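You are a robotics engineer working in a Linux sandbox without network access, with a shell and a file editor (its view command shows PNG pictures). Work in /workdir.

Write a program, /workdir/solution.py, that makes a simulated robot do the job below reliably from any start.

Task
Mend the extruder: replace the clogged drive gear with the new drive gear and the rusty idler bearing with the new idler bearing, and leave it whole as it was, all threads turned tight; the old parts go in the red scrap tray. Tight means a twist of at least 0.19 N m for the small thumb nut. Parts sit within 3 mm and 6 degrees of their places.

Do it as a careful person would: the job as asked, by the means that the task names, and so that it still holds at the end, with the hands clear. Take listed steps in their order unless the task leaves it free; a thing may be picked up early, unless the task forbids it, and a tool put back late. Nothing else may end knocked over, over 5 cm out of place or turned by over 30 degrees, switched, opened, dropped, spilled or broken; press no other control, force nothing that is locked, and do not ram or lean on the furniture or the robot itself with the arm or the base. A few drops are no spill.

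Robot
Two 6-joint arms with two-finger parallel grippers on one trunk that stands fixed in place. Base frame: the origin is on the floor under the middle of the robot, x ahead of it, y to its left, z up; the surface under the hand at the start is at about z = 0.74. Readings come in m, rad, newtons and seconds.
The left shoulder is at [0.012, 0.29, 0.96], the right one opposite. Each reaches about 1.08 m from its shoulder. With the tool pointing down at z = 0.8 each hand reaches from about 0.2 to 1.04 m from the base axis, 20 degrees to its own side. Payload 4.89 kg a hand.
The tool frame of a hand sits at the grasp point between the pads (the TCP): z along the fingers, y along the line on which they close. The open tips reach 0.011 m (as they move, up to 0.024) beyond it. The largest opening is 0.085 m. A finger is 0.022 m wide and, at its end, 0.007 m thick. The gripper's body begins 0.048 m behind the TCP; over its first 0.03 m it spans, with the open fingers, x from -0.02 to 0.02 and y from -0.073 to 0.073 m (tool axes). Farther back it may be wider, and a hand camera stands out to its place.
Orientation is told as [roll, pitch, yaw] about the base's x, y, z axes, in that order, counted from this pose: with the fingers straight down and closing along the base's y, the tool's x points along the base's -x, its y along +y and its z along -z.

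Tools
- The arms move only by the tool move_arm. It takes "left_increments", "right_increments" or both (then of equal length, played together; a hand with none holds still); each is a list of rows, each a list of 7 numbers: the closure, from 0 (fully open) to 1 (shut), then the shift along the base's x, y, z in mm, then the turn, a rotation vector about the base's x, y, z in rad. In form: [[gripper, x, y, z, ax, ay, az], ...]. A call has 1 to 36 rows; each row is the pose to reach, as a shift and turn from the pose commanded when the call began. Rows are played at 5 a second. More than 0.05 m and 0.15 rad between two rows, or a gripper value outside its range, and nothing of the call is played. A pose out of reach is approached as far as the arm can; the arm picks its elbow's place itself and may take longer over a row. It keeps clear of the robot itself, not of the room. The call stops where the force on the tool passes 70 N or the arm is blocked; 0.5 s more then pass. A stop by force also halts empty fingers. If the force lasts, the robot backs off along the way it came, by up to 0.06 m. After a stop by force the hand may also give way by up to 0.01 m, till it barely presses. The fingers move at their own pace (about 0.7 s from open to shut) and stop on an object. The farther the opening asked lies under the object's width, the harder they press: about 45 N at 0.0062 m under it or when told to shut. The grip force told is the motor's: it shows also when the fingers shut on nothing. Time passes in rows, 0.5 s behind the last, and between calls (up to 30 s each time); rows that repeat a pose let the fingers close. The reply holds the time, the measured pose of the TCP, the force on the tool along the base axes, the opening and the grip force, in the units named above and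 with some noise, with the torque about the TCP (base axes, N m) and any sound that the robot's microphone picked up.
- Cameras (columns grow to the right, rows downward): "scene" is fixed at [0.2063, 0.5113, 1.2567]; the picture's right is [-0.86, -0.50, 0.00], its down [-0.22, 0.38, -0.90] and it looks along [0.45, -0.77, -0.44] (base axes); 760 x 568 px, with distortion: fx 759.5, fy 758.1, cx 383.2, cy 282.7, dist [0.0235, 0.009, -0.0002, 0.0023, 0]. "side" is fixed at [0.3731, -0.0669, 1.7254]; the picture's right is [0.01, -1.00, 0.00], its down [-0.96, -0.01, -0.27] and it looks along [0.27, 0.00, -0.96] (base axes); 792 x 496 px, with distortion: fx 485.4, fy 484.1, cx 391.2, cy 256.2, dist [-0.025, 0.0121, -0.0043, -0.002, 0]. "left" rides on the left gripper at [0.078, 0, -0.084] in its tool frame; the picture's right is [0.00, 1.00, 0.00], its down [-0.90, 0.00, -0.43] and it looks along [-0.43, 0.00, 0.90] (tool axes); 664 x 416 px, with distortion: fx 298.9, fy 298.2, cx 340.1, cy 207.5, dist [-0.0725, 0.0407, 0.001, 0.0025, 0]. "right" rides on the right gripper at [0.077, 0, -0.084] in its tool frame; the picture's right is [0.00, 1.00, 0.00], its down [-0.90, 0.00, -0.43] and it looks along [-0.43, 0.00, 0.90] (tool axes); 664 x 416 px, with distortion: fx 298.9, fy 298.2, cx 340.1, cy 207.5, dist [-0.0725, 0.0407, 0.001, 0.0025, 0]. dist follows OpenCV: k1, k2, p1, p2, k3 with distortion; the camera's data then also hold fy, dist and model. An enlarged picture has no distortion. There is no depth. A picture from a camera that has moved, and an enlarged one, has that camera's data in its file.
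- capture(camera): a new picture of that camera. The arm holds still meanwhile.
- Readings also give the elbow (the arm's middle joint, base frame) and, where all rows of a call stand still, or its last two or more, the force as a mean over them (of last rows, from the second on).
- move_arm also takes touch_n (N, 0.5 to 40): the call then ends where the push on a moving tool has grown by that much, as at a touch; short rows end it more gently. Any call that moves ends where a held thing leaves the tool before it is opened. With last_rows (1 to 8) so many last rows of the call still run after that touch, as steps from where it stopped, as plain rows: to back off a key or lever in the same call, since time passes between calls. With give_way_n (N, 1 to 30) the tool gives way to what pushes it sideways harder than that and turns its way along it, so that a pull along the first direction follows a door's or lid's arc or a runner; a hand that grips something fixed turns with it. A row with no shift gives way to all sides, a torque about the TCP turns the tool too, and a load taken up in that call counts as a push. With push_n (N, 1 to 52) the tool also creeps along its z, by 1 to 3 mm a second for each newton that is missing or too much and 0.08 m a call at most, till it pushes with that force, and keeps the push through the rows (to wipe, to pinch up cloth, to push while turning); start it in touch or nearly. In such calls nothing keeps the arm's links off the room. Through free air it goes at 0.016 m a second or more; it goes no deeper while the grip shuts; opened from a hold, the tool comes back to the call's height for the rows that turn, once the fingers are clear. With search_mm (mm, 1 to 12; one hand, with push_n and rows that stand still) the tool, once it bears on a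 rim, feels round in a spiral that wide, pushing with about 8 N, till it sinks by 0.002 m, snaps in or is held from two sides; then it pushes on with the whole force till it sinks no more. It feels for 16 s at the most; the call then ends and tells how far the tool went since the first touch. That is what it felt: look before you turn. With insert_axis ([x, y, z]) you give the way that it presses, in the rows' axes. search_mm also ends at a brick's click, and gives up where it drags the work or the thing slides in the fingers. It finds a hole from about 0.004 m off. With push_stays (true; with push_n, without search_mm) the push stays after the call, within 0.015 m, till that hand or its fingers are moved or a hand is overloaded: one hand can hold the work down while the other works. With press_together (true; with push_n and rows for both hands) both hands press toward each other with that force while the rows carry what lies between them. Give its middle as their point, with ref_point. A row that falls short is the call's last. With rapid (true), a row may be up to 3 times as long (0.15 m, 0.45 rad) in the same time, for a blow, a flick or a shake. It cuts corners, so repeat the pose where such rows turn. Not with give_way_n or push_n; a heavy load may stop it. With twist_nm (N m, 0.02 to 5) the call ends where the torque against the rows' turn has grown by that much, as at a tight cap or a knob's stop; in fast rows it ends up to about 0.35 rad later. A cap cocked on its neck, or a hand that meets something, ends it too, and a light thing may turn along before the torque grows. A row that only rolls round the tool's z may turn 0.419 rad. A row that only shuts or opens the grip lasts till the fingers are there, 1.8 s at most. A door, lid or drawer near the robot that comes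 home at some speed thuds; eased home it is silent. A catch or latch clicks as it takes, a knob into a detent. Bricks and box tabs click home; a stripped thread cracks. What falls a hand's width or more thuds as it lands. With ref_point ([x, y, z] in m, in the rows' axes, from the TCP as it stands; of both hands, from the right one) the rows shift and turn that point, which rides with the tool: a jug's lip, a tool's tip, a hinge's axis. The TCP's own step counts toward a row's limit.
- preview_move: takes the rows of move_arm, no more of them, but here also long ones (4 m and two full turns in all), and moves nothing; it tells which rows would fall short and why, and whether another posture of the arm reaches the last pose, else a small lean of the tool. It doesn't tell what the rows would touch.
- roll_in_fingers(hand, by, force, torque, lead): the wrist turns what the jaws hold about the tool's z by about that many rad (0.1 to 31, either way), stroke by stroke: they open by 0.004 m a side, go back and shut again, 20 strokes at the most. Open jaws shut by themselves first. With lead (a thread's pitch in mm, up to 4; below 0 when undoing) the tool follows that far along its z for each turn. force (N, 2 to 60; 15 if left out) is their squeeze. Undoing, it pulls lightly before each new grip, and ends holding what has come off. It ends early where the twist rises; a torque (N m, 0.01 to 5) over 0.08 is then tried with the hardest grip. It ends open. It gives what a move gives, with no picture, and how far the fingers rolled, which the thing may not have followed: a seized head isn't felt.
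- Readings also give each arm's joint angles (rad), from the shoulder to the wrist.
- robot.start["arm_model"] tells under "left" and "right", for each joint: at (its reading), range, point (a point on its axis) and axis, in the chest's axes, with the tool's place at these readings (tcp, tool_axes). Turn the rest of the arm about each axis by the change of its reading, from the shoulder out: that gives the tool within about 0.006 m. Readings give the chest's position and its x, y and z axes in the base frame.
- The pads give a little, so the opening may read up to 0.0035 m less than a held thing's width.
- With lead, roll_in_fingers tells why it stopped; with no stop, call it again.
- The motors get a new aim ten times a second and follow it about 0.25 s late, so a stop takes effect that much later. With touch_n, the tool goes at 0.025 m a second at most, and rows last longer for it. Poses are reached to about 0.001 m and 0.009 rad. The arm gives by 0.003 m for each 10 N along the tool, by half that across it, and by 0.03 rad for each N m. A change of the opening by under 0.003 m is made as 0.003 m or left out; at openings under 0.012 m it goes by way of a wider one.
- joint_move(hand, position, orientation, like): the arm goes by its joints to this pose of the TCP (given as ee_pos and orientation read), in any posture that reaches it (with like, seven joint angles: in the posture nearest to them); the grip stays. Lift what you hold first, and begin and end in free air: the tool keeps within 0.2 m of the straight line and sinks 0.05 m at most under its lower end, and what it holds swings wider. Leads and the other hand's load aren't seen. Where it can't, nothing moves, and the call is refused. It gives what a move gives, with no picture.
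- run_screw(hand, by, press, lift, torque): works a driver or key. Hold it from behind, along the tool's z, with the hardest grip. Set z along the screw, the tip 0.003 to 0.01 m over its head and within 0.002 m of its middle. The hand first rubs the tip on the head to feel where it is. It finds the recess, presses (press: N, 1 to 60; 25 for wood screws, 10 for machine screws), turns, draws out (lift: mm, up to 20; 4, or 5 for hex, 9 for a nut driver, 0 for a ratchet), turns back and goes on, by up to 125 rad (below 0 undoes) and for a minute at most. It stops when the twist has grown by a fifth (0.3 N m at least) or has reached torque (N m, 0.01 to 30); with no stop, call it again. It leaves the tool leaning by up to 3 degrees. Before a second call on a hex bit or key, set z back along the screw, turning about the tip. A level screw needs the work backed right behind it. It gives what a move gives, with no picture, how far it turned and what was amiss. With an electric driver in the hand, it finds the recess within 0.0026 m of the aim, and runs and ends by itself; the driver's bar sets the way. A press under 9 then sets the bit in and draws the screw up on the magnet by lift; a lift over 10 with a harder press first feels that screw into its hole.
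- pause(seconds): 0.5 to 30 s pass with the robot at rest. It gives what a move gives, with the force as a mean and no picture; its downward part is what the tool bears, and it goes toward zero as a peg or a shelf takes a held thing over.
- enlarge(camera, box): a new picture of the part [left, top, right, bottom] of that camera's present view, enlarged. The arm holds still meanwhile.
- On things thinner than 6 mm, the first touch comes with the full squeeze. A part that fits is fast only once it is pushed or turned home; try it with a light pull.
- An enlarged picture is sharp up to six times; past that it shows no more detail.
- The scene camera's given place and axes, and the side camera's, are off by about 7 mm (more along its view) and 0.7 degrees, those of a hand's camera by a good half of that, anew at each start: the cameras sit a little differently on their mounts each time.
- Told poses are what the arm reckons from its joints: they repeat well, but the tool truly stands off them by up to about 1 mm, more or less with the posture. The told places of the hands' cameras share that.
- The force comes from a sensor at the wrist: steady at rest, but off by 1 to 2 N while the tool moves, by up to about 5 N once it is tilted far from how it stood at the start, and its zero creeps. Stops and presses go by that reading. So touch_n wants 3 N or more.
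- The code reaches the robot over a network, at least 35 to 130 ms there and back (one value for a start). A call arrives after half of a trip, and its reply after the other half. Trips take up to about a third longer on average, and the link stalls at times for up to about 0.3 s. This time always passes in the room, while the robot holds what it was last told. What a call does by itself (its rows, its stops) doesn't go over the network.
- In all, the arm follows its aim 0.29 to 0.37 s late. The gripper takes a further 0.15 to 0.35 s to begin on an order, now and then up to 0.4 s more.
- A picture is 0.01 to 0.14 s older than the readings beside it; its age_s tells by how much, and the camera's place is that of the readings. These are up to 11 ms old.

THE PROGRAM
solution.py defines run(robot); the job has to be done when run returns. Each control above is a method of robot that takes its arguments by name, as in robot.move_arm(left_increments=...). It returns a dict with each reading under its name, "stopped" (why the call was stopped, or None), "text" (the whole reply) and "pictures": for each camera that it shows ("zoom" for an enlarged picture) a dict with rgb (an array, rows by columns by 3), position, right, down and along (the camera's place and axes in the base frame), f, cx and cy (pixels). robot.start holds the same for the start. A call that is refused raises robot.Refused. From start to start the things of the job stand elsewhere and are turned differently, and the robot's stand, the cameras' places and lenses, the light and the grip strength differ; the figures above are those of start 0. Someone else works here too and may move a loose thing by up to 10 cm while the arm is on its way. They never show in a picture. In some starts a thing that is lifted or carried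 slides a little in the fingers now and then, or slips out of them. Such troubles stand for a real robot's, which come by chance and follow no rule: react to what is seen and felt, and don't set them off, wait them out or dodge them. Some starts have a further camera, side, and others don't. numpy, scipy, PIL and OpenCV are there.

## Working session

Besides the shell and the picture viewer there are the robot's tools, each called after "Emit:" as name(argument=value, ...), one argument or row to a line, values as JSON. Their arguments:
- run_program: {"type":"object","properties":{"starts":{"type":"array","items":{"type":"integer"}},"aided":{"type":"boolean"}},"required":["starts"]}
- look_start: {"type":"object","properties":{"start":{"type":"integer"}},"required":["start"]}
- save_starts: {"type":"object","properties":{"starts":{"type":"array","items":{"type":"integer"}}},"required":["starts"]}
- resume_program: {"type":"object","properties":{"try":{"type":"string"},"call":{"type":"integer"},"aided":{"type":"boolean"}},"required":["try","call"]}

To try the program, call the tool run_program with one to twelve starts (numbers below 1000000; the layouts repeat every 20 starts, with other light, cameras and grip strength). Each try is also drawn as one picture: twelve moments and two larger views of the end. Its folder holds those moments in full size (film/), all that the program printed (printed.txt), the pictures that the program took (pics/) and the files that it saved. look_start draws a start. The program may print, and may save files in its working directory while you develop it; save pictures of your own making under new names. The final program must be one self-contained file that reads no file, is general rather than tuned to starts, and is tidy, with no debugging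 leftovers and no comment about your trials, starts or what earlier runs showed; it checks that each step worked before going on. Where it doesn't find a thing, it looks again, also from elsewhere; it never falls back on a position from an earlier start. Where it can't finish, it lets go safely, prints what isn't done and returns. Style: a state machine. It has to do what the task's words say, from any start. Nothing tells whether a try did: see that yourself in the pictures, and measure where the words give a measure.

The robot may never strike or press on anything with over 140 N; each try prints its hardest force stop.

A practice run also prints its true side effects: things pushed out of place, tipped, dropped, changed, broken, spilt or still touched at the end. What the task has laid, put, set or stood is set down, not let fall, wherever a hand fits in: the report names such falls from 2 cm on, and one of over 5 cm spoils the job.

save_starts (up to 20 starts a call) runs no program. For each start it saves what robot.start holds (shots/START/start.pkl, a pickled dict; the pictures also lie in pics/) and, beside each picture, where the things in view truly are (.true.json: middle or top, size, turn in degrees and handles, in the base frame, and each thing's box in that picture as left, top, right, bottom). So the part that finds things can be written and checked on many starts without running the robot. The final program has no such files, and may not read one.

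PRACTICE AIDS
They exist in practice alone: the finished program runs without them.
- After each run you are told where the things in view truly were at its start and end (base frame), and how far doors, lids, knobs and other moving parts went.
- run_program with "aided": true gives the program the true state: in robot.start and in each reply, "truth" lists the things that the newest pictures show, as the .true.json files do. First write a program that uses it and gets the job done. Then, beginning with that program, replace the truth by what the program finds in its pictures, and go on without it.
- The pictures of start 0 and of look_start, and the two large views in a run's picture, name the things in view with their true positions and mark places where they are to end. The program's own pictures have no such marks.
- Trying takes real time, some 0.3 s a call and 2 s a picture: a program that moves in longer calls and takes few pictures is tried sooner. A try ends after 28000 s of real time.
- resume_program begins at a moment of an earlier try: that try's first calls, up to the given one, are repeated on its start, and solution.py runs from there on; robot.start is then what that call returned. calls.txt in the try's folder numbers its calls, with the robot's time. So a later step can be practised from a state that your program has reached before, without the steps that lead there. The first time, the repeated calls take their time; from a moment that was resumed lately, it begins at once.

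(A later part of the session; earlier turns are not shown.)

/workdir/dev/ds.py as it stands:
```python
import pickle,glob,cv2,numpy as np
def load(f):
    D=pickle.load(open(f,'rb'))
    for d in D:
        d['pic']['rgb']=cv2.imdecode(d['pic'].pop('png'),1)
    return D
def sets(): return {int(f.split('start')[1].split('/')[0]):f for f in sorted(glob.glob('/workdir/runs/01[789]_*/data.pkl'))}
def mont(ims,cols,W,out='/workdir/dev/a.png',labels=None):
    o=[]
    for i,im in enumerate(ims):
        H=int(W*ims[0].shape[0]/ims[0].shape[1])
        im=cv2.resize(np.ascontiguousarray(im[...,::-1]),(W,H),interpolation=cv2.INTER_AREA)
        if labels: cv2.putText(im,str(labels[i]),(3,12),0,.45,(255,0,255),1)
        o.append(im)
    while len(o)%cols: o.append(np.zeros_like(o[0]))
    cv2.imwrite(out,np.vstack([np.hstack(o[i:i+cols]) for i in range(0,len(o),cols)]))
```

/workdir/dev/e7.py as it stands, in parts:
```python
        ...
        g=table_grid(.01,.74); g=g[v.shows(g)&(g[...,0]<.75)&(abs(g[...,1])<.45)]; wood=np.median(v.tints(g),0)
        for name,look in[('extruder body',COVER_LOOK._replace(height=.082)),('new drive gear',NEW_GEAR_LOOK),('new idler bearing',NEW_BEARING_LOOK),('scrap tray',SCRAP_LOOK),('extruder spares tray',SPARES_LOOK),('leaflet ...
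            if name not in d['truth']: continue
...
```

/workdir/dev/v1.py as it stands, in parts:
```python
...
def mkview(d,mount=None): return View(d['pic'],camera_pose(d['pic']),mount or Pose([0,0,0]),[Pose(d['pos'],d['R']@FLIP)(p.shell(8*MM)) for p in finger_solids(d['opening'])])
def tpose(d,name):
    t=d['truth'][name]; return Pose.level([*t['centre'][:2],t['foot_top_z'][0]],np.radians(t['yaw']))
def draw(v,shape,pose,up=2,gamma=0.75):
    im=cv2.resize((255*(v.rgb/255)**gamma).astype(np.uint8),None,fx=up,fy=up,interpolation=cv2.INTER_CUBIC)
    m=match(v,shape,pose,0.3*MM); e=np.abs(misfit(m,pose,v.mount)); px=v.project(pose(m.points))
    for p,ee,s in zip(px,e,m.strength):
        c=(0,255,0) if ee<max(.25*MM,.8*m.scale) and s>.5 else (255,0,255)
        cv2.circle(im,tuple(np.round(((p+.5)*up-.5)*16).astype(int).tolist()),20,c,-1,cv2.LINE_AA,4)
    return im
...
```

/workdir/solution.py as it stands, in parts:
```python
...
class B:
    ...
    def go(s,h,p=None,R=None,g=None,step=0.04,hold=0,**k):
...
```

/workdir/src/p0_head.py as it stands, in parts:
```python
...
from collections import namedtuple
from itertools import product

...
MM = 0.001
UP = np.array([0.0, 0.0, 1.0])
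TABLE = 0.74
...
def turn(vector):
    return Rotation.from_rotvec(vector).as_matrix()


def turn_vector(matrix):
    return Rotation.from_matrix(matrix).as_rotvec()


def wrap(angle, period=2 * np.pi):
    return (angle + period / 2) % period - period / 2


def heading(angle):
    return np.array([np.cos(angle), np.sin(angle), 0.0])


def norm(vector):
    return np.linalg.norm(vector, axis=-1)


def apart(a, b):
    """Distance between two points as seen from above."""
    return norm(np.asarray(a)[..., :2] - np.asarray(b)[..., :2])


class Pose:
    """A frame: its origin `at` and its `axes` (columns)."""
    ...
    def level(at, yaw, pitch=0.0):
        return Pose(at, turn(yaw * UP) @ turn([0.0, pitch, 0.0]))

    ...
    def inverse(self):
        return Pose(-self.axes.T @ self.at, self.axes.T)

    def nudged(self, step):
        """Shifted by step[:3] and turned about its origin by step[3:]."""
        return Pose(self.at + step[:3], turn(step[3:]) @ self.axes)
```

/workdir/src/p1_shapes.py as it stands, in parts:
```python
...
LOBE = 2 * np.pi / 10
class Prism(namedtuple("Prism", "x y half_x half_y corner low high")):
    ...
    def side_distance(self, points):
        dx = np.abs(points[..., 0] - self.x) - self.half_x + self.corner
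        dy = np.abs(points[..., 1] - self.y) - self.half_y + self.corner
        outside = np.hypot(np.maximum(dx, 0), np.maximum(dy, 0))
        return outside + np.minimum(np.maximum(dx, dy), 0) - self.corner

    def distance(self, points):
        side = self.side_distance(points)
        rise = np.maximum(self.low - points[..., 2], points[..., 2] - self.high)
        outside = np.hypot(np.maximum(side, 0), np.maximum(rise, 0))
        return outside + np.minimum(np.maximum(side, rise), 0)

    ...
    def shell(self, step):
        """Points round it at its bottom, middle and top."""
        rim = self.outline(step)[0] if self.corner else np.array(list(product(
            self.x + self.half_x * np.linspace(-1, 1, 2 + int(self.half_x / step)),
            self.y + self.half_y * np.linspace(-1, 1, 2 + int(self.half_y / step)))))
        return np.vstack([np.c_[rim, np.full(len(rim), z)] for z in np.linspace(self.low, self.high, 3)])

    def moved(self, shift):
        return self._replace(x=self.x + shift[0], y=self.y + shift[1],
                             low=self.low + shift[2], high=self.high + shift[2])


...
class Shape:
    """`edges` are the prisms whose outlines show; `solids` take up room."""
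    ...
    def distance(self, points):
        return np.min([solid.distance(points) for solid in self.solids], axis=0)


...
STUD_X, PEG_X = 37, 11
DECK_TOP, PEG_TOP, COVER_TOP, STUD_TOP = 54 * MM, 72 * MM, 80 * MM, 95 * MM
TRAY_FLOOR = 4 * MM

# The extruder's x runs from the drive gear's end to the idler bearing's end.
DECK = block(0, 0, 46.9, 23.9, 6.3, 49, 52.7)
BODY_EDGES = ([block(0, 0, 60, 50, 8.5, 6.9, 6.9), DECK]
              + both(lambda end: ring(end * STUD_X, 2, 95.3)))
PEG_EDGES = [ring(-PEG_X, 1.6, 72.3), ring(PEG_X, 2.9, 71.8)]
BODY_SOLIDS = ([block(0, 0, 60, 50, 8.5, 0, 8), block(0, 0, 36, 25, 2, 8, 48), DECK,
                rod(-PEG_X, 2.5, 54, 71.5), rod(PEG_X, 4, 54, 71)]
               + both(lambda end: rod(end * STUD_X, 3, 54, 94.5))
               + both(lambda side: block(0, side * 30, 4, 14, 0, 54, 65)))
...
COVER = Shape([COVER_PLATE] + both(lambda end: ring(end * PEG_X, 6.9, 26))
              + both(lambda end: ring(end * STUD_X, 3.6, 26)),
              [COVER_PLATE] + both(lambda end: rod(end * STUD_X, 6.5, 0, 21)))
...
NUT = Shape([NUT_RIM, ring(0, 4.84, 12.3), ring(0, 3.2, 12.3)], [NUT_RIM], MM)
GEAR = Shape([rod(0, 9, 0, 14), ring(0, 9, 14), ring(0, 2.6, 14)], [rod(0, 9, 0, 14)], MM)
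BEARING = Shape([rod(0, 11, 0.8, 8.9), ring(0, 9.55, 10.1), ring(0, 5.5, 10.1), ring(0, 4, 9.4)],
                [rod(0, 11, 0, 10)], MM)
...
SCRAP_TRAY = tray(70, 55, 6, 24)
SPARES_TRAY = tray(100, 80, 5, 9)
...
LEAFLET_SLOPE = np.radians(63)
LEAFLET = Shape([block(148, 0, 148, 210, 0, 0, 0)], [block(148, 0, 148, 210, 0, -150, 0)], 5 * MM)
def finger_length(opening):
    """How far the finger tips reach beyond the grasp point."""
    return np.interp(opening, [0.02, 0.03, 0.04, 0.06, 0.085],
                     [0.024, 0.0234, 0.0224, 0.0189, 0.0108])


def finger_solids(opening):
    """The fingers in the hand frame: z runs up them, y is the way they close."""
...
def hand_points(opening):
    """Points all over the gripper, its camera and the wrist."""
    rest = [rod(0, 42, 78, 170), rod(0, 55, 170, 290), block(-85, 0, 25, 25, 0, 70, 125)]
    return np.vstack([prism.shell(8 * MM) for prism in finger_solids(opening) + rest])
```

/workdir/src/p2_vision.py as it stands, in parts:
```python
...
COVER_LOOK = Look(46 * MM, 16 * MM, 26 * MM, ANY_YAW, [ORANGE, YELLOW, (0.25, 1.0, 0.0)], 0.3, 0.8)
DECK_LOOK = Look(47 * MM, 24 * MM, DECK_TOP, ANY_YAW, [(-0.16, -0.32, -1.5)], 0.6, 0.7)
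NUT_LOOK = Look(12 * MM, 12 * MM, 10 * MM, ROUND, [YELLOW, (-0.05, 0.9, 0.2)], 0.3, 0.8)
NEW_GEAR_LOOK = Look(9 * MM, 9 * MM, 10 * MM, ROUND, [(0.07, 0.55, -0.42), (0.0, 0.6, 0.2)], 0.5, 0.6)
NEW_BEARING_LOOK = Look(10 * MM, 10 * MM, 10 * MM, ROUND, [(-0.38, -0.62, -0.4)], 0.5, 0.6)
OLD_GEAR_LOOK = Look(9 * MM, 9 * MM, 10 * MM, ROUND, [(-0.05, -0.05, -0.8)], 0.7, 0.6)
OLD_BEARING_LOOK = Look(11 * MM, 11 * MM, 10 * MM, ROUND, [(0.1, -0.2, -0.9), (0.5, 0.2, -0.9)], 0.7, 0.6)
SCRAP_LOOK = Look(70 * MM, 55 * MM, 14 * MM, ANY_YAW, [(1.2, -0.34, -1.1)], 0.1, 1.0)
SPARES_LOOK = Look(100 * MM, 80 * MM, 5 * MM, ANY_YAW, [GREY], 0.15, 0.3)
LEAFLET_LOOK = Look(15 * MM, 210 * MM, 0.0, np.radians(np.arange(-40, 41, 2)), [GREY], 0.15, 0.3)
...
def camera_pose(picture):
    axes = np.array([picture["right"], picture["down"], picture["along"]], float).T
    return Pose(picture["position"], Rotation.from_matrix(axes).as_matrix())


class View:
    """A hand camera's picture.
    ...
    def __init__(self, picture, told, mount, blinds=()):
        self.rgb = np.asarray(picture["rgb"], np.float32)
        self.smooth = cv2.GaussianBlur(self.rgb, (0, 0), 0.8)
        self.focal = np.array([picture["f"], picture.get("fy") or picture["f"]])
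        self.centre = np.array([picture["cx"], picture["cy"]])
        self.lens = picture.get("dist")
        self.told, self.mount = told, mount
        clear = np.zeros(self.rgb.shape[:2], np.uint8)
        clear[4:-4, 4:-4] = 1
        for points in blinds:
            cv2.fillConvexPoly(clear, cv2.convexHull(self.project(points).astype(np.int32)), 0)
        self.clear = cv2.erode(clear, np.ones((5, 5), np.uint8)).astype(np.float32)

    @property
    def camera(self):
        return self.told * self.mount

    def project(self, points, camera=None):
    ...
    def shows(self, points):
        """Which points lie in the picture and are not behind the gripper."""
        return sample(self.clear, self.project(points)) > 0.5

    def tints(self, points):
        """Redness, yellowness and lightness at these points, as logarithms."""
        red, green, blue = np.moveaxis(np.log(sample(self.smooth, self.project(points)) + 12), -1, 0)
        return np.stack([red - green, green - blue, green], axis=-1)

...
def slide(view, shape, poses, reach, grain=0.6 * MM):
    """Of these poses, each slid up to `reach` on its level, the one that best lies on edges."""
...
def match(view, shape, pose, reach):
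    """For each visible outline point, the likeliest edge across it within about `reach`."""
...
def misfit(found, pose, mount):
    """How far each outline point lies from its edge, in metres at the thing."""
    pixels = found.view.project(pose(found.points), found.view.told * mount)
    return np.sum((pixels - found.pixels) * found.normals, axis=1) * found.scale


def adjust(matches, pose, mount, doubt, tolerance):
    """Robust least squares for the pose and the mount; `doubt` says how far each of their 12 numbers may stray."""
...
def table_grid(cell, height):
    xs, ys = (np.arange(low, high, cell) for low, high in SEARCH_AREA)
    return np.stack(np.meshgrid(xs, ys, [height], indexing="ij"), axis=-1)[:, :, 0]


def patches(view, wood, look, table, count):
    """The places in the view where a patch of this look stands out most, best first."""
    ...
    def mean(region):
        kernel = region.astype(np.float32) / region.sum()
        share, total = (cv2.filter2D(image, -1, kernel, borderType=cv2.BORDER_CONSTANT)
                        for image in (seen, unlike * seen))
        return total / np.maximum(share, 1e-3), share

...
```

```bash
cd /workdir; cat > src/p3_arm.py <<'E'
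# --------------------------------------------------------------------------
# An arm with its gripper and camera
# --------------------------------------------------------------------------

class Trouble(Exception):
    """A step did not go as planned."""


class Arm:
    """Poses are those of the hand frame: at the grasp point, z up the fingers, the camera toward -x."""

    WIDEST = 0.085
    REACH = (0.28, 0.88)
    WRIST_RANGE = 2.65
    WRIST_OFFSET = 0.133
    ROW_SHIFT, ROW_TURN, ROW_ROLL, ROWS = 0.045, 0.14, 0.41, 36

    def __init__(self, robot, readings, side):
        self.robot, self.readings, self.side = robot, readings, side
        self.sign = 1 if side == "left" else -1
        self.base = np.add(readings["chest position"], readings["arm_model"][side]["point"][0])
        self.aim = self.pose
        self.width = min(self.opening, self.WIDEST)
        self.picture = readings["pictures"].get(side) or robot.capture(camera=side)["pictures"][side]
        self.camera = self.pose.inverse() * camera_pose(self.picture)
        self.mount = Pose([0, 0, 0])
        self.table = TABLE
        self.wood = None
        self.held = self.grip = None

    def reading(self, name):
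        return np.array(self.readings[f"{self.side}_{name}"], float)

    @property
    def pose(self):
        axes = Rotation.from_euler("xyz", self.reading("orientation")).as_matrix()
        return Pose(self.reading("ee_pos"), axes)

    @property
    def opening(self):
        return float(self.reading("opening"))

    @property
    def force(self):
        """The force on the tool: the mean over the last still rows, where there is one."""
        steady = f"{self.side}_mean force" in self.readings
        return self.reading("mean force" if steady else "wrist_force")

    def reaches(self, point):
        return self.REACH[0] < apart(point, self.base) < self.REACH[1]

    def middle_yaw(self, point):
        """The yaw at which the wrist is in the middle of its range, over this point."""
        dx, dy = point[:2] - self.base[:2]
        return np.arctan2(dy, dx) + self.sign * np.arcsin(self.WRIST_OFFSET / np.hypot(dx, dy))

    def can_turn_to(self, yaw, point):
        return abs(wrap(yaw - self.middle_yaw(point))) <= self.WRIST_RANGE

    def line(self, start, end, step=ROW_SHIFT):
        """Poses from start to end, turning the way round that the wrist allows."""
        yaws = [self.middle_yaw(pose.at) + wrap(pose.yaw - self.middle_yaw(pose.at)) for pose in (start, end)]
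        leans = [turn_vector(turn(-pose.yaw * UP) @ pose.axes) for pose in (start, end)]
        angle = np.hypot(yaws[1] - yaws[0], norm(leans[1] - leans[0]))
        count = int(np.ceil(max(norm(end.at - start.at) / step, angle / self.ROW_TURN, 1e-6)))
        return [Pose(start.at + share * (end.at - start.at),
                     turn((yaws[0] + share * (yaws[1] - yaws[0])) * UP)
                     @ turn(leans[0] + share * (leans[1] - leans[0])))
                for share in np.arange(1, count + 1) / count]

    def roll(self, start, angle, rise=0.0):
        """Poses that turn the hand about its fingers and raise it as they go."""
        count = max(1, int(np.ceil(abs(angle) / self.ROW_ROLL)))
        return [start.nudged(share * np.r_[rise * UP, angle * UP]) for share in np.arange(1, count + 1) / count]

    def increments(self, poses, widths):
        rows, before = [], np.zeros(3)
        for pose, width in zip(poses, widths):
            vector = turn_vector(pose.axes @ self.aim.axes.T)
            if norm(vector - before) > np.pi:
                vector *= 1 - 2 * np.pi / norm(vector)
            rows.append([float(x) for x in (1 - width / self.WIDEST, *(pose.at - self.aim.at) / MM, *vector)])
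            before = vector
        return rows

    def play(self, poses, widths=None, **options):
        """Go through these poses.  Tells whether a touch, a twist or a push ended it early."""
        widths = np.broadcast_to(self.width if widths is None else widths, len(poses))
        for first in range(0, len(poses), self.ROWS):
            rows = slice(first, first + self.ROWS)
            reply = self.robot.move_arm(**{f"{self.side}_increments": self.increments(poses[rows], widths[rows])},
                                        **options)
            self.readings.pop(f"{self.side}_mean force", None)
            self.readings.update(reply)
            self.width = float(widths[rows][-1])
            self.aim = self.pose if reply["stopped"] else poses[rows][-1]
            if self.held and self.opening < self.held.width - 4 * MM:
                raise Trouble(f"the {self.held.name} slipped out of the {self.side} hand")
            if reply["stopped"]:
                if not options:
                    raise Trouble(f"the {self.side} arm was stopped: {reply['stopped']}")
                return True
        return False

    def move(self, *poses, width=None, settle=True):
        """Go through free air by way of these poses."""
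        rows = []
        for pose in poses:
            rows += self.line(rows[-1] if rows else self.aim, pose) + [pose]
        self.play(rows + [rows[-1]] if settle else rows[:-1], width)
        if settle:
            error = self.pose.at - self.aim.at
            if norm(error) > 8 * MM:
                self.aim = self.pose
                raise Trouble(f"the {self.side} arm fell short of its aim")
            share = 0.4 if norm(error) < 1.5 * MM else 1.0
            self.aim = self.aim.nudged(share * np.r_[error, turn_vector(self.pose.axes @ self.aim.axes.T)])

    def feel(self, pose, step=1.5 * MM, force=4.0):
        """Go slowly toward the pose; tells whether something was touched on the way."""
        return self.play(self.line(self.aim, pose, step), touch_n=force)

    def push(self, force, rows, **options):
        """Press straight down with this force."""
        before = self.aim
        stopped = self.play([before] * rows, push_n=force, insert_axis=[0, 0, -1], **options)
        if not stopped:
            self.aim = Pose(np.r_[before.at[:2], self.pose.at[2] - force * 0.3 * MM], before.axes)

    def set_fingers(self, width):
        self.play([self.aim], width)

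    def look(self, points=None, in_hand=False):
        """A picture, enlarged round these points if any; with `in_hand`, all in the hand frame."""
        if points is None:
            picture = self.robot.capture(camera=self.side)["pictures"][self.side]
        else:
            picture = self.robot.enlarge(camera=self.side, box=self.box(points, in_hand))["pictures"]["zoom"]
        blinds = [prism.shell(8 * MM) for prism in finger_solids(self.opening)]
        if in_hand:
            return View(picture, self.camera, self.mount, blinds)
        if self.held:
            blinds += [self.grip(prism.shell(8 * MM)) for prism in self.held.shape.solids]
        told = camera_pose(picture)
        return View(picture, told, self.mount, [(told * self.camera.inverse())(points) for points in blinds])

    def box(self, points, in_hand):
        """The part of the camera's picture that shows these points."""
        view = View(self.picture, self.camera if in_hand else self.pose * self.camera, self.mount)
        size = np.array(view.rgb.shape[1::-1])
        pixels = np.clip(view.project(points), 0, size)
        low, high = pixels.min(axis=0), pixels.max(axis=0)
        span = size * np.clip(np.max((high - low + 6) / size), 1 / 6, 1)
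        corner = np.clip((low + high - span) / 2, 0, size - span)
        return [int(x) for x in (*corner, *(corner + span))]


E
cat > src/p4_job.py <<'E'
# --------------------------------------------------------------------------
# The things on the table
# --------------------------------------------------------------------------

class Thing:
    def __init__(self, name, shape, look):
        self.name, self.shape, self.look = name, shape, look
        self.pose = None
        self.hull = np.vstack([prism.shell(8 * MM) for prism in shape.solids])


class Part(Thing):
    """A thing that has a seat on the extruder: on a peg whose top is at the height `entry`."""

    def __init__(self, name, shape, look, seat, entry, mounted):
        super().__init__(name, shape, look)
        self.seat = Pose(seat)
        self.entry, self.mounted = entry, mounted
        self.width = 2 * shape.solids[0].half_y
        self.height = shape.solids[0].high


def raised(pose, rise):
    return Pose(pose.at + rise * UP, pose.axes)


def at_height(point, z):
    return np.r_[point[:2], z]


def padded(points, margin):
    return np.vstack([points + margin * heading(angle) for angle in np.arange(4) * np.pi / 2])


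# --------------------------------------------------------------------------
# The job
# --------------------------------------------------------------------------

class Job:
    TRAVEL, OVER_LEAFLET, SURVEY = 0.155, 0.33, 0.42
    GOOD_FIT = 0.55
    PITCH = 1 * MM
    TIGHT, TIGHT_ENOUGH = 0.30, 0.225
    ATTEMPTS = 6

    def __init__(self, robot):
        self.robot = robot
        readings = dict(robot.start)
        self.left, self.right = (Arm(robot, readings, side) for side in ("left", "right"))
        self.leaflet = Thing("leaflet", LEAFLET, LEAFLET_LOOK)
        self.body = Thing("extruder", Shape(BODY_EDGES, BODY_SOLIDS), DECK_LOOK)
        self.scrap = Thing("scrap tray", SCRAP_TRAY, SCRAP_LOOK)
        self.spares = Thing("spares tray", SPARES_TRAY, SPARES_LOOK)
        self.nuts = [Part(f"{which} thumb nut", NUT, NUT_LOOK, [end * STUD_X * MM, 0, COVER_TOP], STUD_TOP, True)
                     for which, end in (("first", -1), ("second", 1))]
        self.cover = Part("cover", COVER, COVER_LOOK, [0, 0, DECK_TOP], STUD_TOP, True)
        gear_seat, bearing_seat = [-PEG_X * MM, 0, DECK_TOP], [PEG_X * MM, 0, DECK_TOP + 2 * MM]
        self.old_gear = Part("clogged gear", GEAR, OLD_GEAR_LOOK, gear_seat, PEG_TOP, True)
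        self.old_bearing = Part("rusty bearing", BEARING, OLD_BEARING_LOOK, bearing_seat, PEG_TOP, True)
        self.new_gear = Part("new gear", GEAR, NEW_GEAR_LOOK, gear_seat, PEG_TOP, False)
        self.new_bearing = Part("new bearing", BEARING, NEW_BEARING_LOOK, bearing_seat, PEG_TOP, False)
        self.parts = [self.cover, *self.nuts, self.old_gear, self.old_bearing, self.new_gear, self.new_bearing]
        self.things = [self.leaflet, self.body, self.scrap, self.spares, *self.parts]
        self.ends_known = False

    # ---- the state machine -----------------------------------------------

    def run(self):
        """Each state leads to the next; trouble leads through recovery back to the same state."""
        first, second = self.nuts
        states = [
            ("find everything", self.survey),
            ("calibrate the left camera", lambda: self.calibrate(self.left)),
            ("calibrate the right camera", lambda: self.calibrate(self.right)),
            ("take the first thumb nut off", lambda: self.take_nut_off(first)),
            ("take the second thumb nut off", lambda: self.take_nut_off(second)),
            ("take the cover off", self.take_cover_off),
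            ("tell the gear's end from the bearing's", self.tell_ends),
            ("scrap the clogged gear", lambda: self.scrap_part(self.old_gear)),
            ("scrap the rusty bearing", lambda: self.scrap_part(self.old_bearing)),
            ("fit the new gear", lambda: self.fit_part(self.new_gear)),
            ("fit the new bearing", lambda: self.fit_part(self.new_bearing)),
            ("put the cover on", self.put_cover_on),
            ("tighten the first thumb nut", lambda: self.put_nut_on(first)),
            ("tighten the second thumb nut", lambda: self.put_nut_on(second)),
            ("inspect the work", self.inspect),
        ]
        state, attempts, troubled = 0, 0, False
        while state < len(states) and attempts < self.ATTEMPTS:
            name, action = states[state]
            try:
                if troubled:
                    self.recover()
                action()
                print(f"done: {name}")
                state, attempts, troubled = state + 1, 0, False
            except (Trouble, self.robot.Refused) as trouble:
                print(f"trouble at '{name}': {trouble}")
                attempts, troubled = attempts + 1, True
        self.leave()
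        for name, _ in states[state:]:
            print(f"NOT DONE: {name}")

    def recover(self):
        for arm in (self.right, self.left):
            arm.aim = arm.pose
            if arm.held and arm.opening < arm.held.width - 4 * MM:
                arm.held.pose, arm.held = None, None
            if arm.pose.at[2] < arm.table + self.TRAVEL - 5 * MM:
                if not arm.held:
                    arm.set_fingers(min(arm.opening + 8 * MM, arm.WIDEST))
                arm.move(Pose(at_height(arm.aim.at, arm.table + self.TRAVEL), arm.aim.axes))

    def leave(self):
        for arm in (self.right, self.left):
            try:
                if arm.held:
                    self.park_part(arm)
                self.rest(arm)
            except (Trouble, self.robot.Refused) as trouble:
                print(f"could not clear the {arm.side} hand: {trouble}")

    # ---- getting about -----------------------------------------------------

    def other(self, arm):
        return self.left if arm is self.right else self.right

    def placed(self, thing):
        """Where a thing is, as far as known."""
        if thing in self.parts and thing.mounted:
            return self.body.pose and self.body.pose * thing.seat
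        return thing.pose

    def room(self, points, things):
        """The least distance from these points to any of the things."""
        return min([1.0] + [thing.shape.distance(self.placed(thing).inverse()(points)).min()
                            for thing in things if self.placed(thing)])

    def travel(self, arm, pose, width=None, settle=True):
        """Up, across and down to a pose in free air, over the leaflet if it is in the way."""
        points = hand_points(arm.WIDEST)[::3]
        for height in (self.TRAVEL, self.OVER_LEAFLET):
            ends = [raised(end, max(0.0, arm.table + height - end.at[2])) for end in (arm.aim, pose)]
            if all(self.room(step(points), [self.leaflet]) > 10 * MM for step in arm.line(*ends)):
                break
        way = [end for end, low in zip(ends, (arm.aim, pose)) if end.at[2] > low.at[2] + 3 * MM]
        arm.move(*way, pose, width=width, settle=settle)

    def rest(self, arm):
        pose = Pose.level([0.48, 0.46 * arm.sign, TABLE + self.OVER_LEAFLET], 0.0)
        if norm(arm.aim.at - pose.at) > 0.02:
            self.travel(arm, pose, settle=False)

    def hover(self, arm, point, yaw, width=None):
        self.rest(self.other(arm))
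        self.travel(arm, Pose.level(at_height(point, arm.table + self.TRAVEL), yaw), width)

    def arm_for(self, *points):
        """The arm that reaches all these points, the one nearer to the first if both do."""
        arms = [arm for arm in (self.right, self.left) if all(arm.reaches(point) for point in points)]
        return min(arms, key=lambda arm: apart(arm.base, points[0]), default=None)

    def axis_yaw(self, arm):
        """A yaw with the fingers closing across the extruder, the camera on the robot's side if it can be."""
        yaws = [wrap(self.body.pose.yaw), wrap(self.body.pose.yaw + np.pi)]
        return min(yaws, key=lambda yaw: abs(yaw) + 9 * (not arm.can_turn_to(yaw, self.body.pose.at)))

    # ---- finding and measuring ---------------------------------------------

    def ground(self, arm, point):
        """The height of what lies under a point: the table, or a tray's floor."""
        for thing in (self.scrap, self.spares):
            if thing.pose and thing.shape.edges[0].side_distance(thing.pose.inverse()(point)) < 0:
                return arm.table + TRAY_FLOOR
        return arm.table

    def body_shape(self, with_parts=False):
        """The extruder as it now is; the parts on it hide some of it, and may lend their edges."""
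        edges = BODY_EDGES + (PEG_EDGES if self.ends_known and not self.cover.mounted else [])
        solids = list(BODY_SOLIDS)
        for part in self.parts:
            if part.mounted:
                solids += [prism.moved(part.seat.at) for prism in part.shape.solids]
                if with_parts and part is self.cover:
                    edges += [prism.moved(part.seat.at) for prism in part.shape.edges[:3]]
                if with_parts and part in self.nuts:
                    edges.append(part.shape.edges[1].moved(part.seat.at))
        return Shape(edges, solids)

    def locate(self, arm, thing, guess, reach, swing=0.0, view=None, shape=None, rise=2 * MM):
        """Fit a thing that stands within `reach` and `swing` of the guess."""
        shape = shape or thing.shape
        view = view or arm.look(guess(padded(thing.hull, reach)))
        if shape is NUT:
            yaws = np.arange(6) * LOBE / 6
        else:
            steps = int(np.ceil(swing * shape.edges[0].half_y / (1.5 * MM)))
            yaws = np.linspace(-swing, swing, 2 * steps + 1)
        size = min(shape.edges[0].half_y, 0.04)
        rough = slide(view, shape, [guess.nudged(np.r_[0, 0, 0, yaw * UP]) for yaw in yaws], reach,
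                      grain=0.3 * MM + 0.02 * size)
        doubt = [0.01, 0.01, rise, 0, 0, 0 if shape in (GEAR, BEARING) else 0.1]
        return refine([view], shape, rough.pose, doubt, reach=0.6 * MM + 0.035 * size)

    def survey_poses(self):
        for arm, x, y, pitch in [(self.right, 0.57, -0.04, -0.05), (self.right, 0.60, -0.04, 0.3),
                                 (self.left, 0.58, 0.26, 0.05), (self.right, 0.58, -0.3, 0.05),
                                 (self.left, 0.70, 0.12, 0.2), (self.right, 0.70, -0.15, 0.2),
                                 (self.left, 0.45, 0.25, 0.3), (self.right, 0.45, -0.25, 0.3)]:
            yield arm, Pose.level([x, y, TABLE + self.SURVEY], 0.0, pitch)

    def find(self, *things):
        """Look over the table from one place after another till these things are found."""
        for thing in things:
            thing.pose = None
        for arm, pose in self.survey_poses():
            self.rest(self.other(arm))
            self.travel(arm, pose, width=None if arm.held else arm.WIDEST)
            view = arm.look()
            if arm.wood is None:
                arm.wood = self.wood_tint(view)
            for thing in things:
                thing.pose = thing.pose or self.spot(arm, view, thing)
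            if all(thing.pose for thing in things):
                return
        raise Trouble("cannot find the " + ", the ".join(thing.name for thing in things if not thing.pose))

    @staticmethod
    def wood_tint(view):
        grid = table_grid(0.01, TABLE)
        return np.median(view.tints(grid[view.shows(grid) & (apart(grid, [0.5, 0.0]) < 0.4)]), axis=0)

    def spot(self, arm, view, thing):
        """The thing's pose if this view shows it."""
        look, shape = thing.look, thing.shape
        if thing is self.body:
            shape = self.body_shape(with_parts=all(nut.mounted for nut in self.nuts))
            look = COVER_LOOK._replace(height=COVER_TOP) if self.cover.mounted else look
        known = [other for other in [self.leaflet, self.body, *self.parts] if other is not thing]
        if thing is self.body:
            known = [other for other in known if other is self.leaflet or not other.mounted]
        others = view.without([self.placed(other)(other.hull) for other in known if self.placed(other)])
        for guess, _ in patches(others, arm.wood, look, arm.table, 3):
            if thing is self.leaflet:
                guess = Pose.level(guess([-look.half_x, 0, 0]), guess.yaw, -LEAFLET_SLOPE)
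                fit = self.locate(arm, thing, guess, 0.04, 0.03, view)
            elif thing in (self.scrap, self.spares):
                fit = self.locate(arm, thing, guess, 0.012, 0.06, view)
            else:
                guess = Pose(at_height(guess.at, self.ground(arm, guess.at)), guess.axes)
                fit = self.locate(arm, thing, guess, 0.012, 0.12 * (len(look.yaws) > 1), shape=shape, rise=8 * MM)
            if fit.quality > self.GOOD_FIT:
                return fit.pose
        return None

    def measure_body(self, arm):
        """Bring the extruder's pose up to date from where the hand is."""
        guess = Pose.level(at_height(self.body.pose.at, arm.table), self.body.pose.yaw)
        fit = self.locate(arm, self.body, guess, 6 * MM, 0.05, shape=self.body_shape(), rise=0.3 * MM)
        if fit.quality < self.GOOD_FIT:
            yaw = self.body.pose.yaw
            self.find(self.body)
            self.body.pose = Pose.level(self.body.pose.at, yaw + wrap(self.body.pose.yaw - yaw, np.pi))
            raise Trouble("the extruder was not where it had been")
        self.body.pose = fit.pose

    def measure_grip(self, arm):
        """Bring up to date how the held part sits in the fingers."""
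        part = arm.held
        view = arm.look(arm.grip(padded(part.hull, 4 * MM)), in_hand=True)
        doubt = [0.01, 0.01, 0.01, 0.01, 0.2, 0 if part.shape in (GEAR, BEARING) else 0.1]
        fit = refine([view], part.shape, slide(view, part.shape, [arm.grip], 2 * MM, 0.4 * MM).pose, doubt, 0.8 * MM)
        if fit.quality < 0.7:
            middle = arm.grip * Pose(part.height / 2 * UP)
            guesses = [middle.nudged(np.array([0, 0, rise, 0, pitch, 0])) * Pose(-part.height / 2 * UP)
                       for rise in np.arange(-9, 7, 3) * MM for pitch in np.arange(-4, 5) * 0.13]
            fit = max(fit, refine([view], part.shape, slide(view, part.shape, guesses, 10 * MM).pose, doubt, 1.2 * MM),
                      key=lambda one: one.quality)
        if fit.quality < 0.45:
            raise Trouble(f"cannot make out the {part.name} in the fingers")
        arm.grip = fit.pose

    # ---- handling parts ----------------------------------------------------

    @staticmethod
    def gripping(part, foot, yaw, lift=2.5 * MM, offset=0.0):
        """The hand's pose for a grip with the tips `lift` above the part's foot."""
        return Pose.level(foot + offset * heading(yaw) + (lift + finger_length(part.width)) * UP, yaw)

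    @staticmethod
    def grip_lift(part):
        return {COVER: 16.5 * MM, GEAR: 5.5 * MM}.get(part.shape, 2 * MM)

    def close_on(self, arm, part, pose):
        """Come down round the part and grip it."""
        if arm.feel(pose, step=3 * MM):
            raise Trouble(f"the fingers met something on their way down to the {part.name}")
        arm.set_fingers(0.0)
        if abs(arm.opening - part.width) > 2.5 * MM:
            raise Trouble(f"the fingers did not close on the {part.name}")

    def take(self, arm, part):
        """From now on the gripped part goes with the hand."""
        arm.grip = arm.pose.inverse() * self.placed(part)
        arm.grip.at[1] = 0.0
        arm.held, part.mounted, part.pose = part, False, None

    def let_go(self, arm, spare=8 * MM):
        part, arm.held = arm.held, None
        standing = arm.pose * arm.grip
        part.pose = Pose.level(standing.at, standing.yaw)
        arm.set_fingers(part.width + spare)

    def best_yaw(self, arm, part, pose):
        """The yaw at which the hand has most room round a part that stands so."""
        if part is self.cover:
            yaws = [wrap(pose.yaw), wrap(pose.yaw + np.pi)]
        else:
            yaws = np.radians(np.arange(-150, 151, 15))
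        points = hand_points(part.width + 12 * MM)
        others = [thing for thing in self.things if thing is not part]

        def merit(yaw):
            hand = self.gripping(part, pose.at, yaw, self.grip_lift(part))
            return min(self.room(hand(points), others), 14 * MM) - 1.5 * MM * abs(yaw)

        return max((yaw for yaw in yaws if arm.can_turn_to(yaw, pose.at)), key=merit)

    def pick(self, arm, part):
        """Pick up a loose part, looking from above and again from close by."""
        yaw = self.best_yaw(arm, part, part.pose)
        self.hover(arm, part.pose.at, yaw, part.width + 20 * MM)
        for reach, clearance in ((14 * MM, 15 * MM), (4 * MM, None)):
            guess = Pose(at_height(part.pose.at, self.ground(arm, part.pose.at)), part.pose.axes)
            fit = self.locate(arm, part, guess, reach, 0.15 * (part is self.cover))
            if fit.quality < self.GOOD_FIT:
                part.pose = None
                raise Trouble(f"the {part.name} was not where it had been")
            part.pose = fit.pose
            if part is self.cover:
                yaw += wrap(part.pose.yaw - yaw, np.pi)
            if clearance:
                arm.move(self.gripping(part, part.pose.at, yaw, part.height + clearance), width=part.width + 12 * MM)
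        self.close_on(arm, part, self.gripping(part, part.pose.at, yaw, self.grip_lift(part)))
        self.take(arm, part)

    def fetch(self, part, goal):
        """Get the part into a hand that reaches the goal, and tell which."""
        for arm in (self.right, self.left):
            if arm.held is part:
                if arm.reaches(goal):
                    return arm
                self.park_part(arm)
        if not part.pose:
            self.find(part)
        arm = self.arm_for(part.pose.at, goal) or self.arm_for(part.pose.at)
        if not arm:
            raise Trouble(f"the {part.name} is out of reach")
        self.pick(arm, part)
        return self.fetch(part, goal)

    def holding(self, arm, foot, yaw):
        """The hand's pose, at about this yaw, that holds its part upright with the foot there."""
        return Pose.level(foot, yaw + arm.grip.yaw) * arm.grip.inverse()

    def set_down(self, arm, point, yaw):
        part = arm.held
        foot = at_height(point, self.ground(arm, point))
        self.hover(arm, point, yaw)
        self.measure_grip(arm)
        arm.move(self.holding(arm, foot + 16 * MM * UP, yaw), settle=False)
        touched = arm.feel(self.holding(arm, foot - 5 * MM * UP, yaw), step=2 * MM)
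        if not touched or abs(arm.pose(arm.grip.at)[2] - foot[2]) > 5 * MM:
            raise Trouble(f"the {part.name} did not come to rest where it should")
        self.let_go(arm)
        arm.move(raised(arm.aim, 30 * MM), settle=False)

    def park_part(self, arm):
        """Set the held part down on a free piece of table that both hands reach."""
        part = arm.held
        spots = table_grid(0.015, arm.table + 6 * MM).reshape(-1, 3)
        spots = spots[[point[0] > 0.33 and self.left.reaches(point) and self.right.reaches(point) for point in spots]]
        room = np.min([thing.shape.distance(self.placed(thing).inverse()(spots))
                       for thing in self.things if self.placed(thing)], axis=0) - part.shape.solids[0].half_x
        liked = self.body.pose.at + [-0.15, -0.08, 0]
        spot = spots[np.argmax(10 * np.minimum(room, 0.065) - apart(spots, liked))]
        yaw = arm.aim.yaw if part is self.cover else self.best_yaw(arm, part, Pose(at_height(spot, arm.table)))
        self.set_down(arm, spot, yaw)

    def draw_off(self, arm, part, most):
        """Draw the gripped part up off its peg; False if it holds out against a pull of `most`."""
        arm.play([arm.aim] * 3)
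        unloaded, start = arm.force[2], arm.aim
        height = arm.pose.at[2]
        step = 1.2 * MM
        while arm.pose.at[2] < height + 3 * MM:
            arm.play([raised(arm.aim, step)] * 3)
            if unloaded - arm.force[2] > most:
                arm.move(start, settle=False)
                return False
            step = 2 * MM
        self.take_from(arm, part, height)
        clear = raised(start, part.entry - part.seat.at[2] + 4 * MM + most * 0.3 * MM)
        arm.play(arm.line(arm.aim, clear, 2.5 * MM))
        return True

    def take_from(self, arm, part, height):
        rise = arm.pose.at[2] - height
        self.take(arm, part)
        arm.grip.at[2] += rise

    def put_on(self, arm, part, yaw, depth):
        """Lead the held part onto its peg till its foot is at the height `depth`, or it bears."""
        self.measure_grip(arm)
        self.measure_body(arm)
        if part is self.cover:
            yaw = (self.body.pose * part.seat).yaw - arm.grip.yaw

        def over(height):
            return self.holding(arm, self.body.pose(at_height(part.seat.at, height)), yaw)

        def foot():
            return self.body.pose.inverse()(arm.pose(arm.grip.at))[2]

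        arm.move(over(part.entry + 4 * MM))
        if arm.feel(over(depth)) and foot() > part.entry - 2.2 * MM:
            arm.push(9, 3, search_mm=2.5)
            if foot() > part.entry - 2.2 * MM:
                raise Trouble(f"the {part.name} did not go onto its peg")
            if foot() > depth + 2 * MM:
                arm.feel(over(depth))
        return foot()

    # ---- the states ----------------------------------------------------------

    def survey(self):
        for arm in (self.left, self.right):
            arm.move(Pose(at_height(arm.aim.at, max(arm.aim.at[2], TABLE + self.OVER_LEAFLET)), arm.aim.axes),
                     settle=False)
        self.find(self.leaflet, self.body, self.scrap, self.spares, self.new_gear, self.new_bearing)

    def calibrate(self, arm):
        """Learn how the camera sits from views round the extruder, and the table's height from a touch."""
        self.rest(self.other(arm))
        shape, matches, views = self.body_shape(with_parts=True), [], []
        for yaw, offset in ((0.0, [0.0, -0.03, 0.26]), (-1.6, [0.02, 0.0, 0.16]),
                            (0.0, [0.02, 0.04, 0.16]), (1.6, [0.02, 0.0, 0.16])):
            yaw *= -arm.sign
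            centre = Pose.level(at_height(self.body.pose.at, arm.table), yaw)
            self.travel(arm, centre * Pose(offset), width=arm.WIDEST)
            guess = Pose.level(centre.at, self.body.pose.yaw)
            view = arm.look(guess(padded(self.body.hull, 10 * MM)))
            rough = self.locate(arm, self.body, guess, 0.025, 0.04, view, shape, rise=0.02)
            fit = refine([view], shape, rough.pose, [0.01, 0.01, 0.01, 0.02, 0.02, 0.05])
            if fit.quality < self.GOOD_FIT:
                self.find(self.body)
                raise Trouble("the extruder was not where it had been")
            matches.append(match(view, shape, fit.pose, 0.4 * MM))
            views.append(view)

        def solve(pose, rise):
            mount = arm.mount
            for tolerance in (20 * MM, 3 * MM, 0.5 * MM, 0.3 * MM):
                pose, mount = adjust(matches, pose, mount, [0.1, 0.1, rise, 0, 0, 0.1] + [0.008] * 3 + [0.015] * 3,
                                     tolerance)
            if max(np.median(np.abs(misfit(found, pose, mount))) for found in matches) > 0.45 * MM:
                raise Trouble("the views of the extruder do not agree")
            return pose, mount

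        pose, _ = solve(guess, 1 * MM)
        top = Pose.level(pose([0, 0, COVER_TOP + finger_length(0)]), arm.aim.yaw)
        arm.move(raised(top, 0.04), width=0.0, settle=False)
        arm.move(raised(top, 12 * MM), settle=False)
        if not arm.feel(raised(top, -12 * MM)):
            raise Trouble("the fingers did not find the cover")
        table = arm.pose.at[2] - finger_length(0) - COVER_TOP
        arm.move(raised(arm.aim, 0.05), settle=False)
        self.body.pose, arm.mount = solve(Pose(at_height(pose.at, table), pose.axes), 0)
        arm.table = table
        if arm.wood is None:
            arm.wood = self.wood_tint(arm.look())

    def wrist_end(self, arm, nut, rise, end):
        """The hand's pose on a nut that stands `rise` above its seat, with the wrist at one end of its range."""
        foot = self.placed(nut).at + rise * UP
        return self.gripping(nut, foot, arm.middle_yaw(foot) + end * arm.WRIST_RANGE)

    def wind_to(self, arm, pose):
        """With the fingers open, roll the wrist round to this pose."""
        middle = arm.middle_yaw(pose.at)
        angle = wrap(pose.yaw - middle) - wrap(arm.aim.yaw - middle)
        rows = arm.roll(arm.aim, angle)
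        arm.play(rows + arm.line(rows[-1], pose))

    def take_nut_off(self, nut):
        arm = self.right
        if nut.mounted:
            self.hover(arm, self.placed(nut).at, 0.0, nut.width + 10 * MM)
            self.measure_body(arm)
            self.wind_to(arm, raised(self.wrist_end(arm, nut, 0.0, -1), 0.025))
            self.close_on(arm, nut, self.wrist_end(arm, nut, 0.0, -1))
            sweep = 2 * arm.WRIST_RANGE
            lead = self.PITCH * sweep / (2 * np.pi)
            for stroke in range(1, 14):
                arm.play(arm.roll(arm.aim, sweep, lead))
                if stroke >= 8:
                    seat, nut.seat = nut.seat, raised(nut.seat, 6 * MM)
                    try:
                        if self.draw_off(arm, nut, 2.5):
                            break
                    finally:
                        nut.seat = seat
                back = [arm.aim] + arm.roll(arm.aim, -sweep)
                arm.play(back + back[-1:], [nut.width + 8 * MM] * len(back) + [0.0])
            else:
                raise Trouble(f"the {nut.name} does not come off")
        if arm.held is nut:
            self.park_part(arm)

    def take_cover_off(self):
        arm, cover = self.right, self.cover
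        if cover.mounted:
            self.hover(arm, self.body.pose.at, self.axis_yaw(arm), cover.width + 12 * MM)
            self.measure_body(arm)
            grip = self.gripping(cover, self.placed(cover).at, self.axis_yaw(arm), self.grip_lift(cover))
            arm.move(raised(grip, 0.02), settle=False)
            self.close_on(arm, cover, grip)
            if not self.draw_off(arm, cover, 6):
                raise Trouble("the cover does not come off")
        if arm.held is cover:
            self.park_part(arm)

    def tell_ends(self):
        """The extruder looks alike from both ends while it is closed; now the old parts tell them apart."""
        arm = self.right
        self.hover(arm, self.body.pose.at, self.axis_yaw(arm), 0.04)
        self.measure_body(arm)
        view = arm.look(self.body.pose(self.cover.seat(self.cover.hull)))
        half_turn = Pose.level([0, 0, 0], np.pi)
        merits = [sum(refine([view], part.shape, pose * part.seat, [MM, MM, 0, 0, 0, 0], 0.5 * MM).quality
                      for part in (self.old_gear, self.old_bearing))
                  for pose in (self.body.pose, self.body.pose * half_turn)]
        if abs(merits[0] - merits[1]) < 0.2:
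            raise Trouble("cannot tell the old gear from the old bearing")
        if merits[1] > merits[0]:
            self.body.pose = self.body.pose * half_turn
            for part in (self.cover, *self.nuts):
                part.seat = half_turn * part.seat
        self.ends_known = True

    def hold_down(self, arm):
        """Lean this hand in from the gear's end, astride the stud, and press on the deck."""
        frame = self.body.pose * Pose.level([-18 * MM, 0, DECK_TOP + 9 * MM], 0.0, -np.radians(52))
        pose = frame * Pose(finger_length(0) * UP)
        arm.move(raised(pose, 0.14), width=14 * MM, settle=False)
        arm.move(raised(pose, 0.04))
        if not arm.feel(raised(pose, -5 * MM), step=3 * MM) or arm.pose.at[2] > pose.at[2] + 3 * MM:
            raise Trouble(f"the {arm.side} hand did not come down on the deck")
        arm.push(45, 10, push_stays=True)

    def release_hold(self, arm):
        start = arm.aim
        arm.play(arm.line(start, raised(start, 0.018), 4 * MM) + arm.line(raised(start, 0.018), raised(start, 0.15)))
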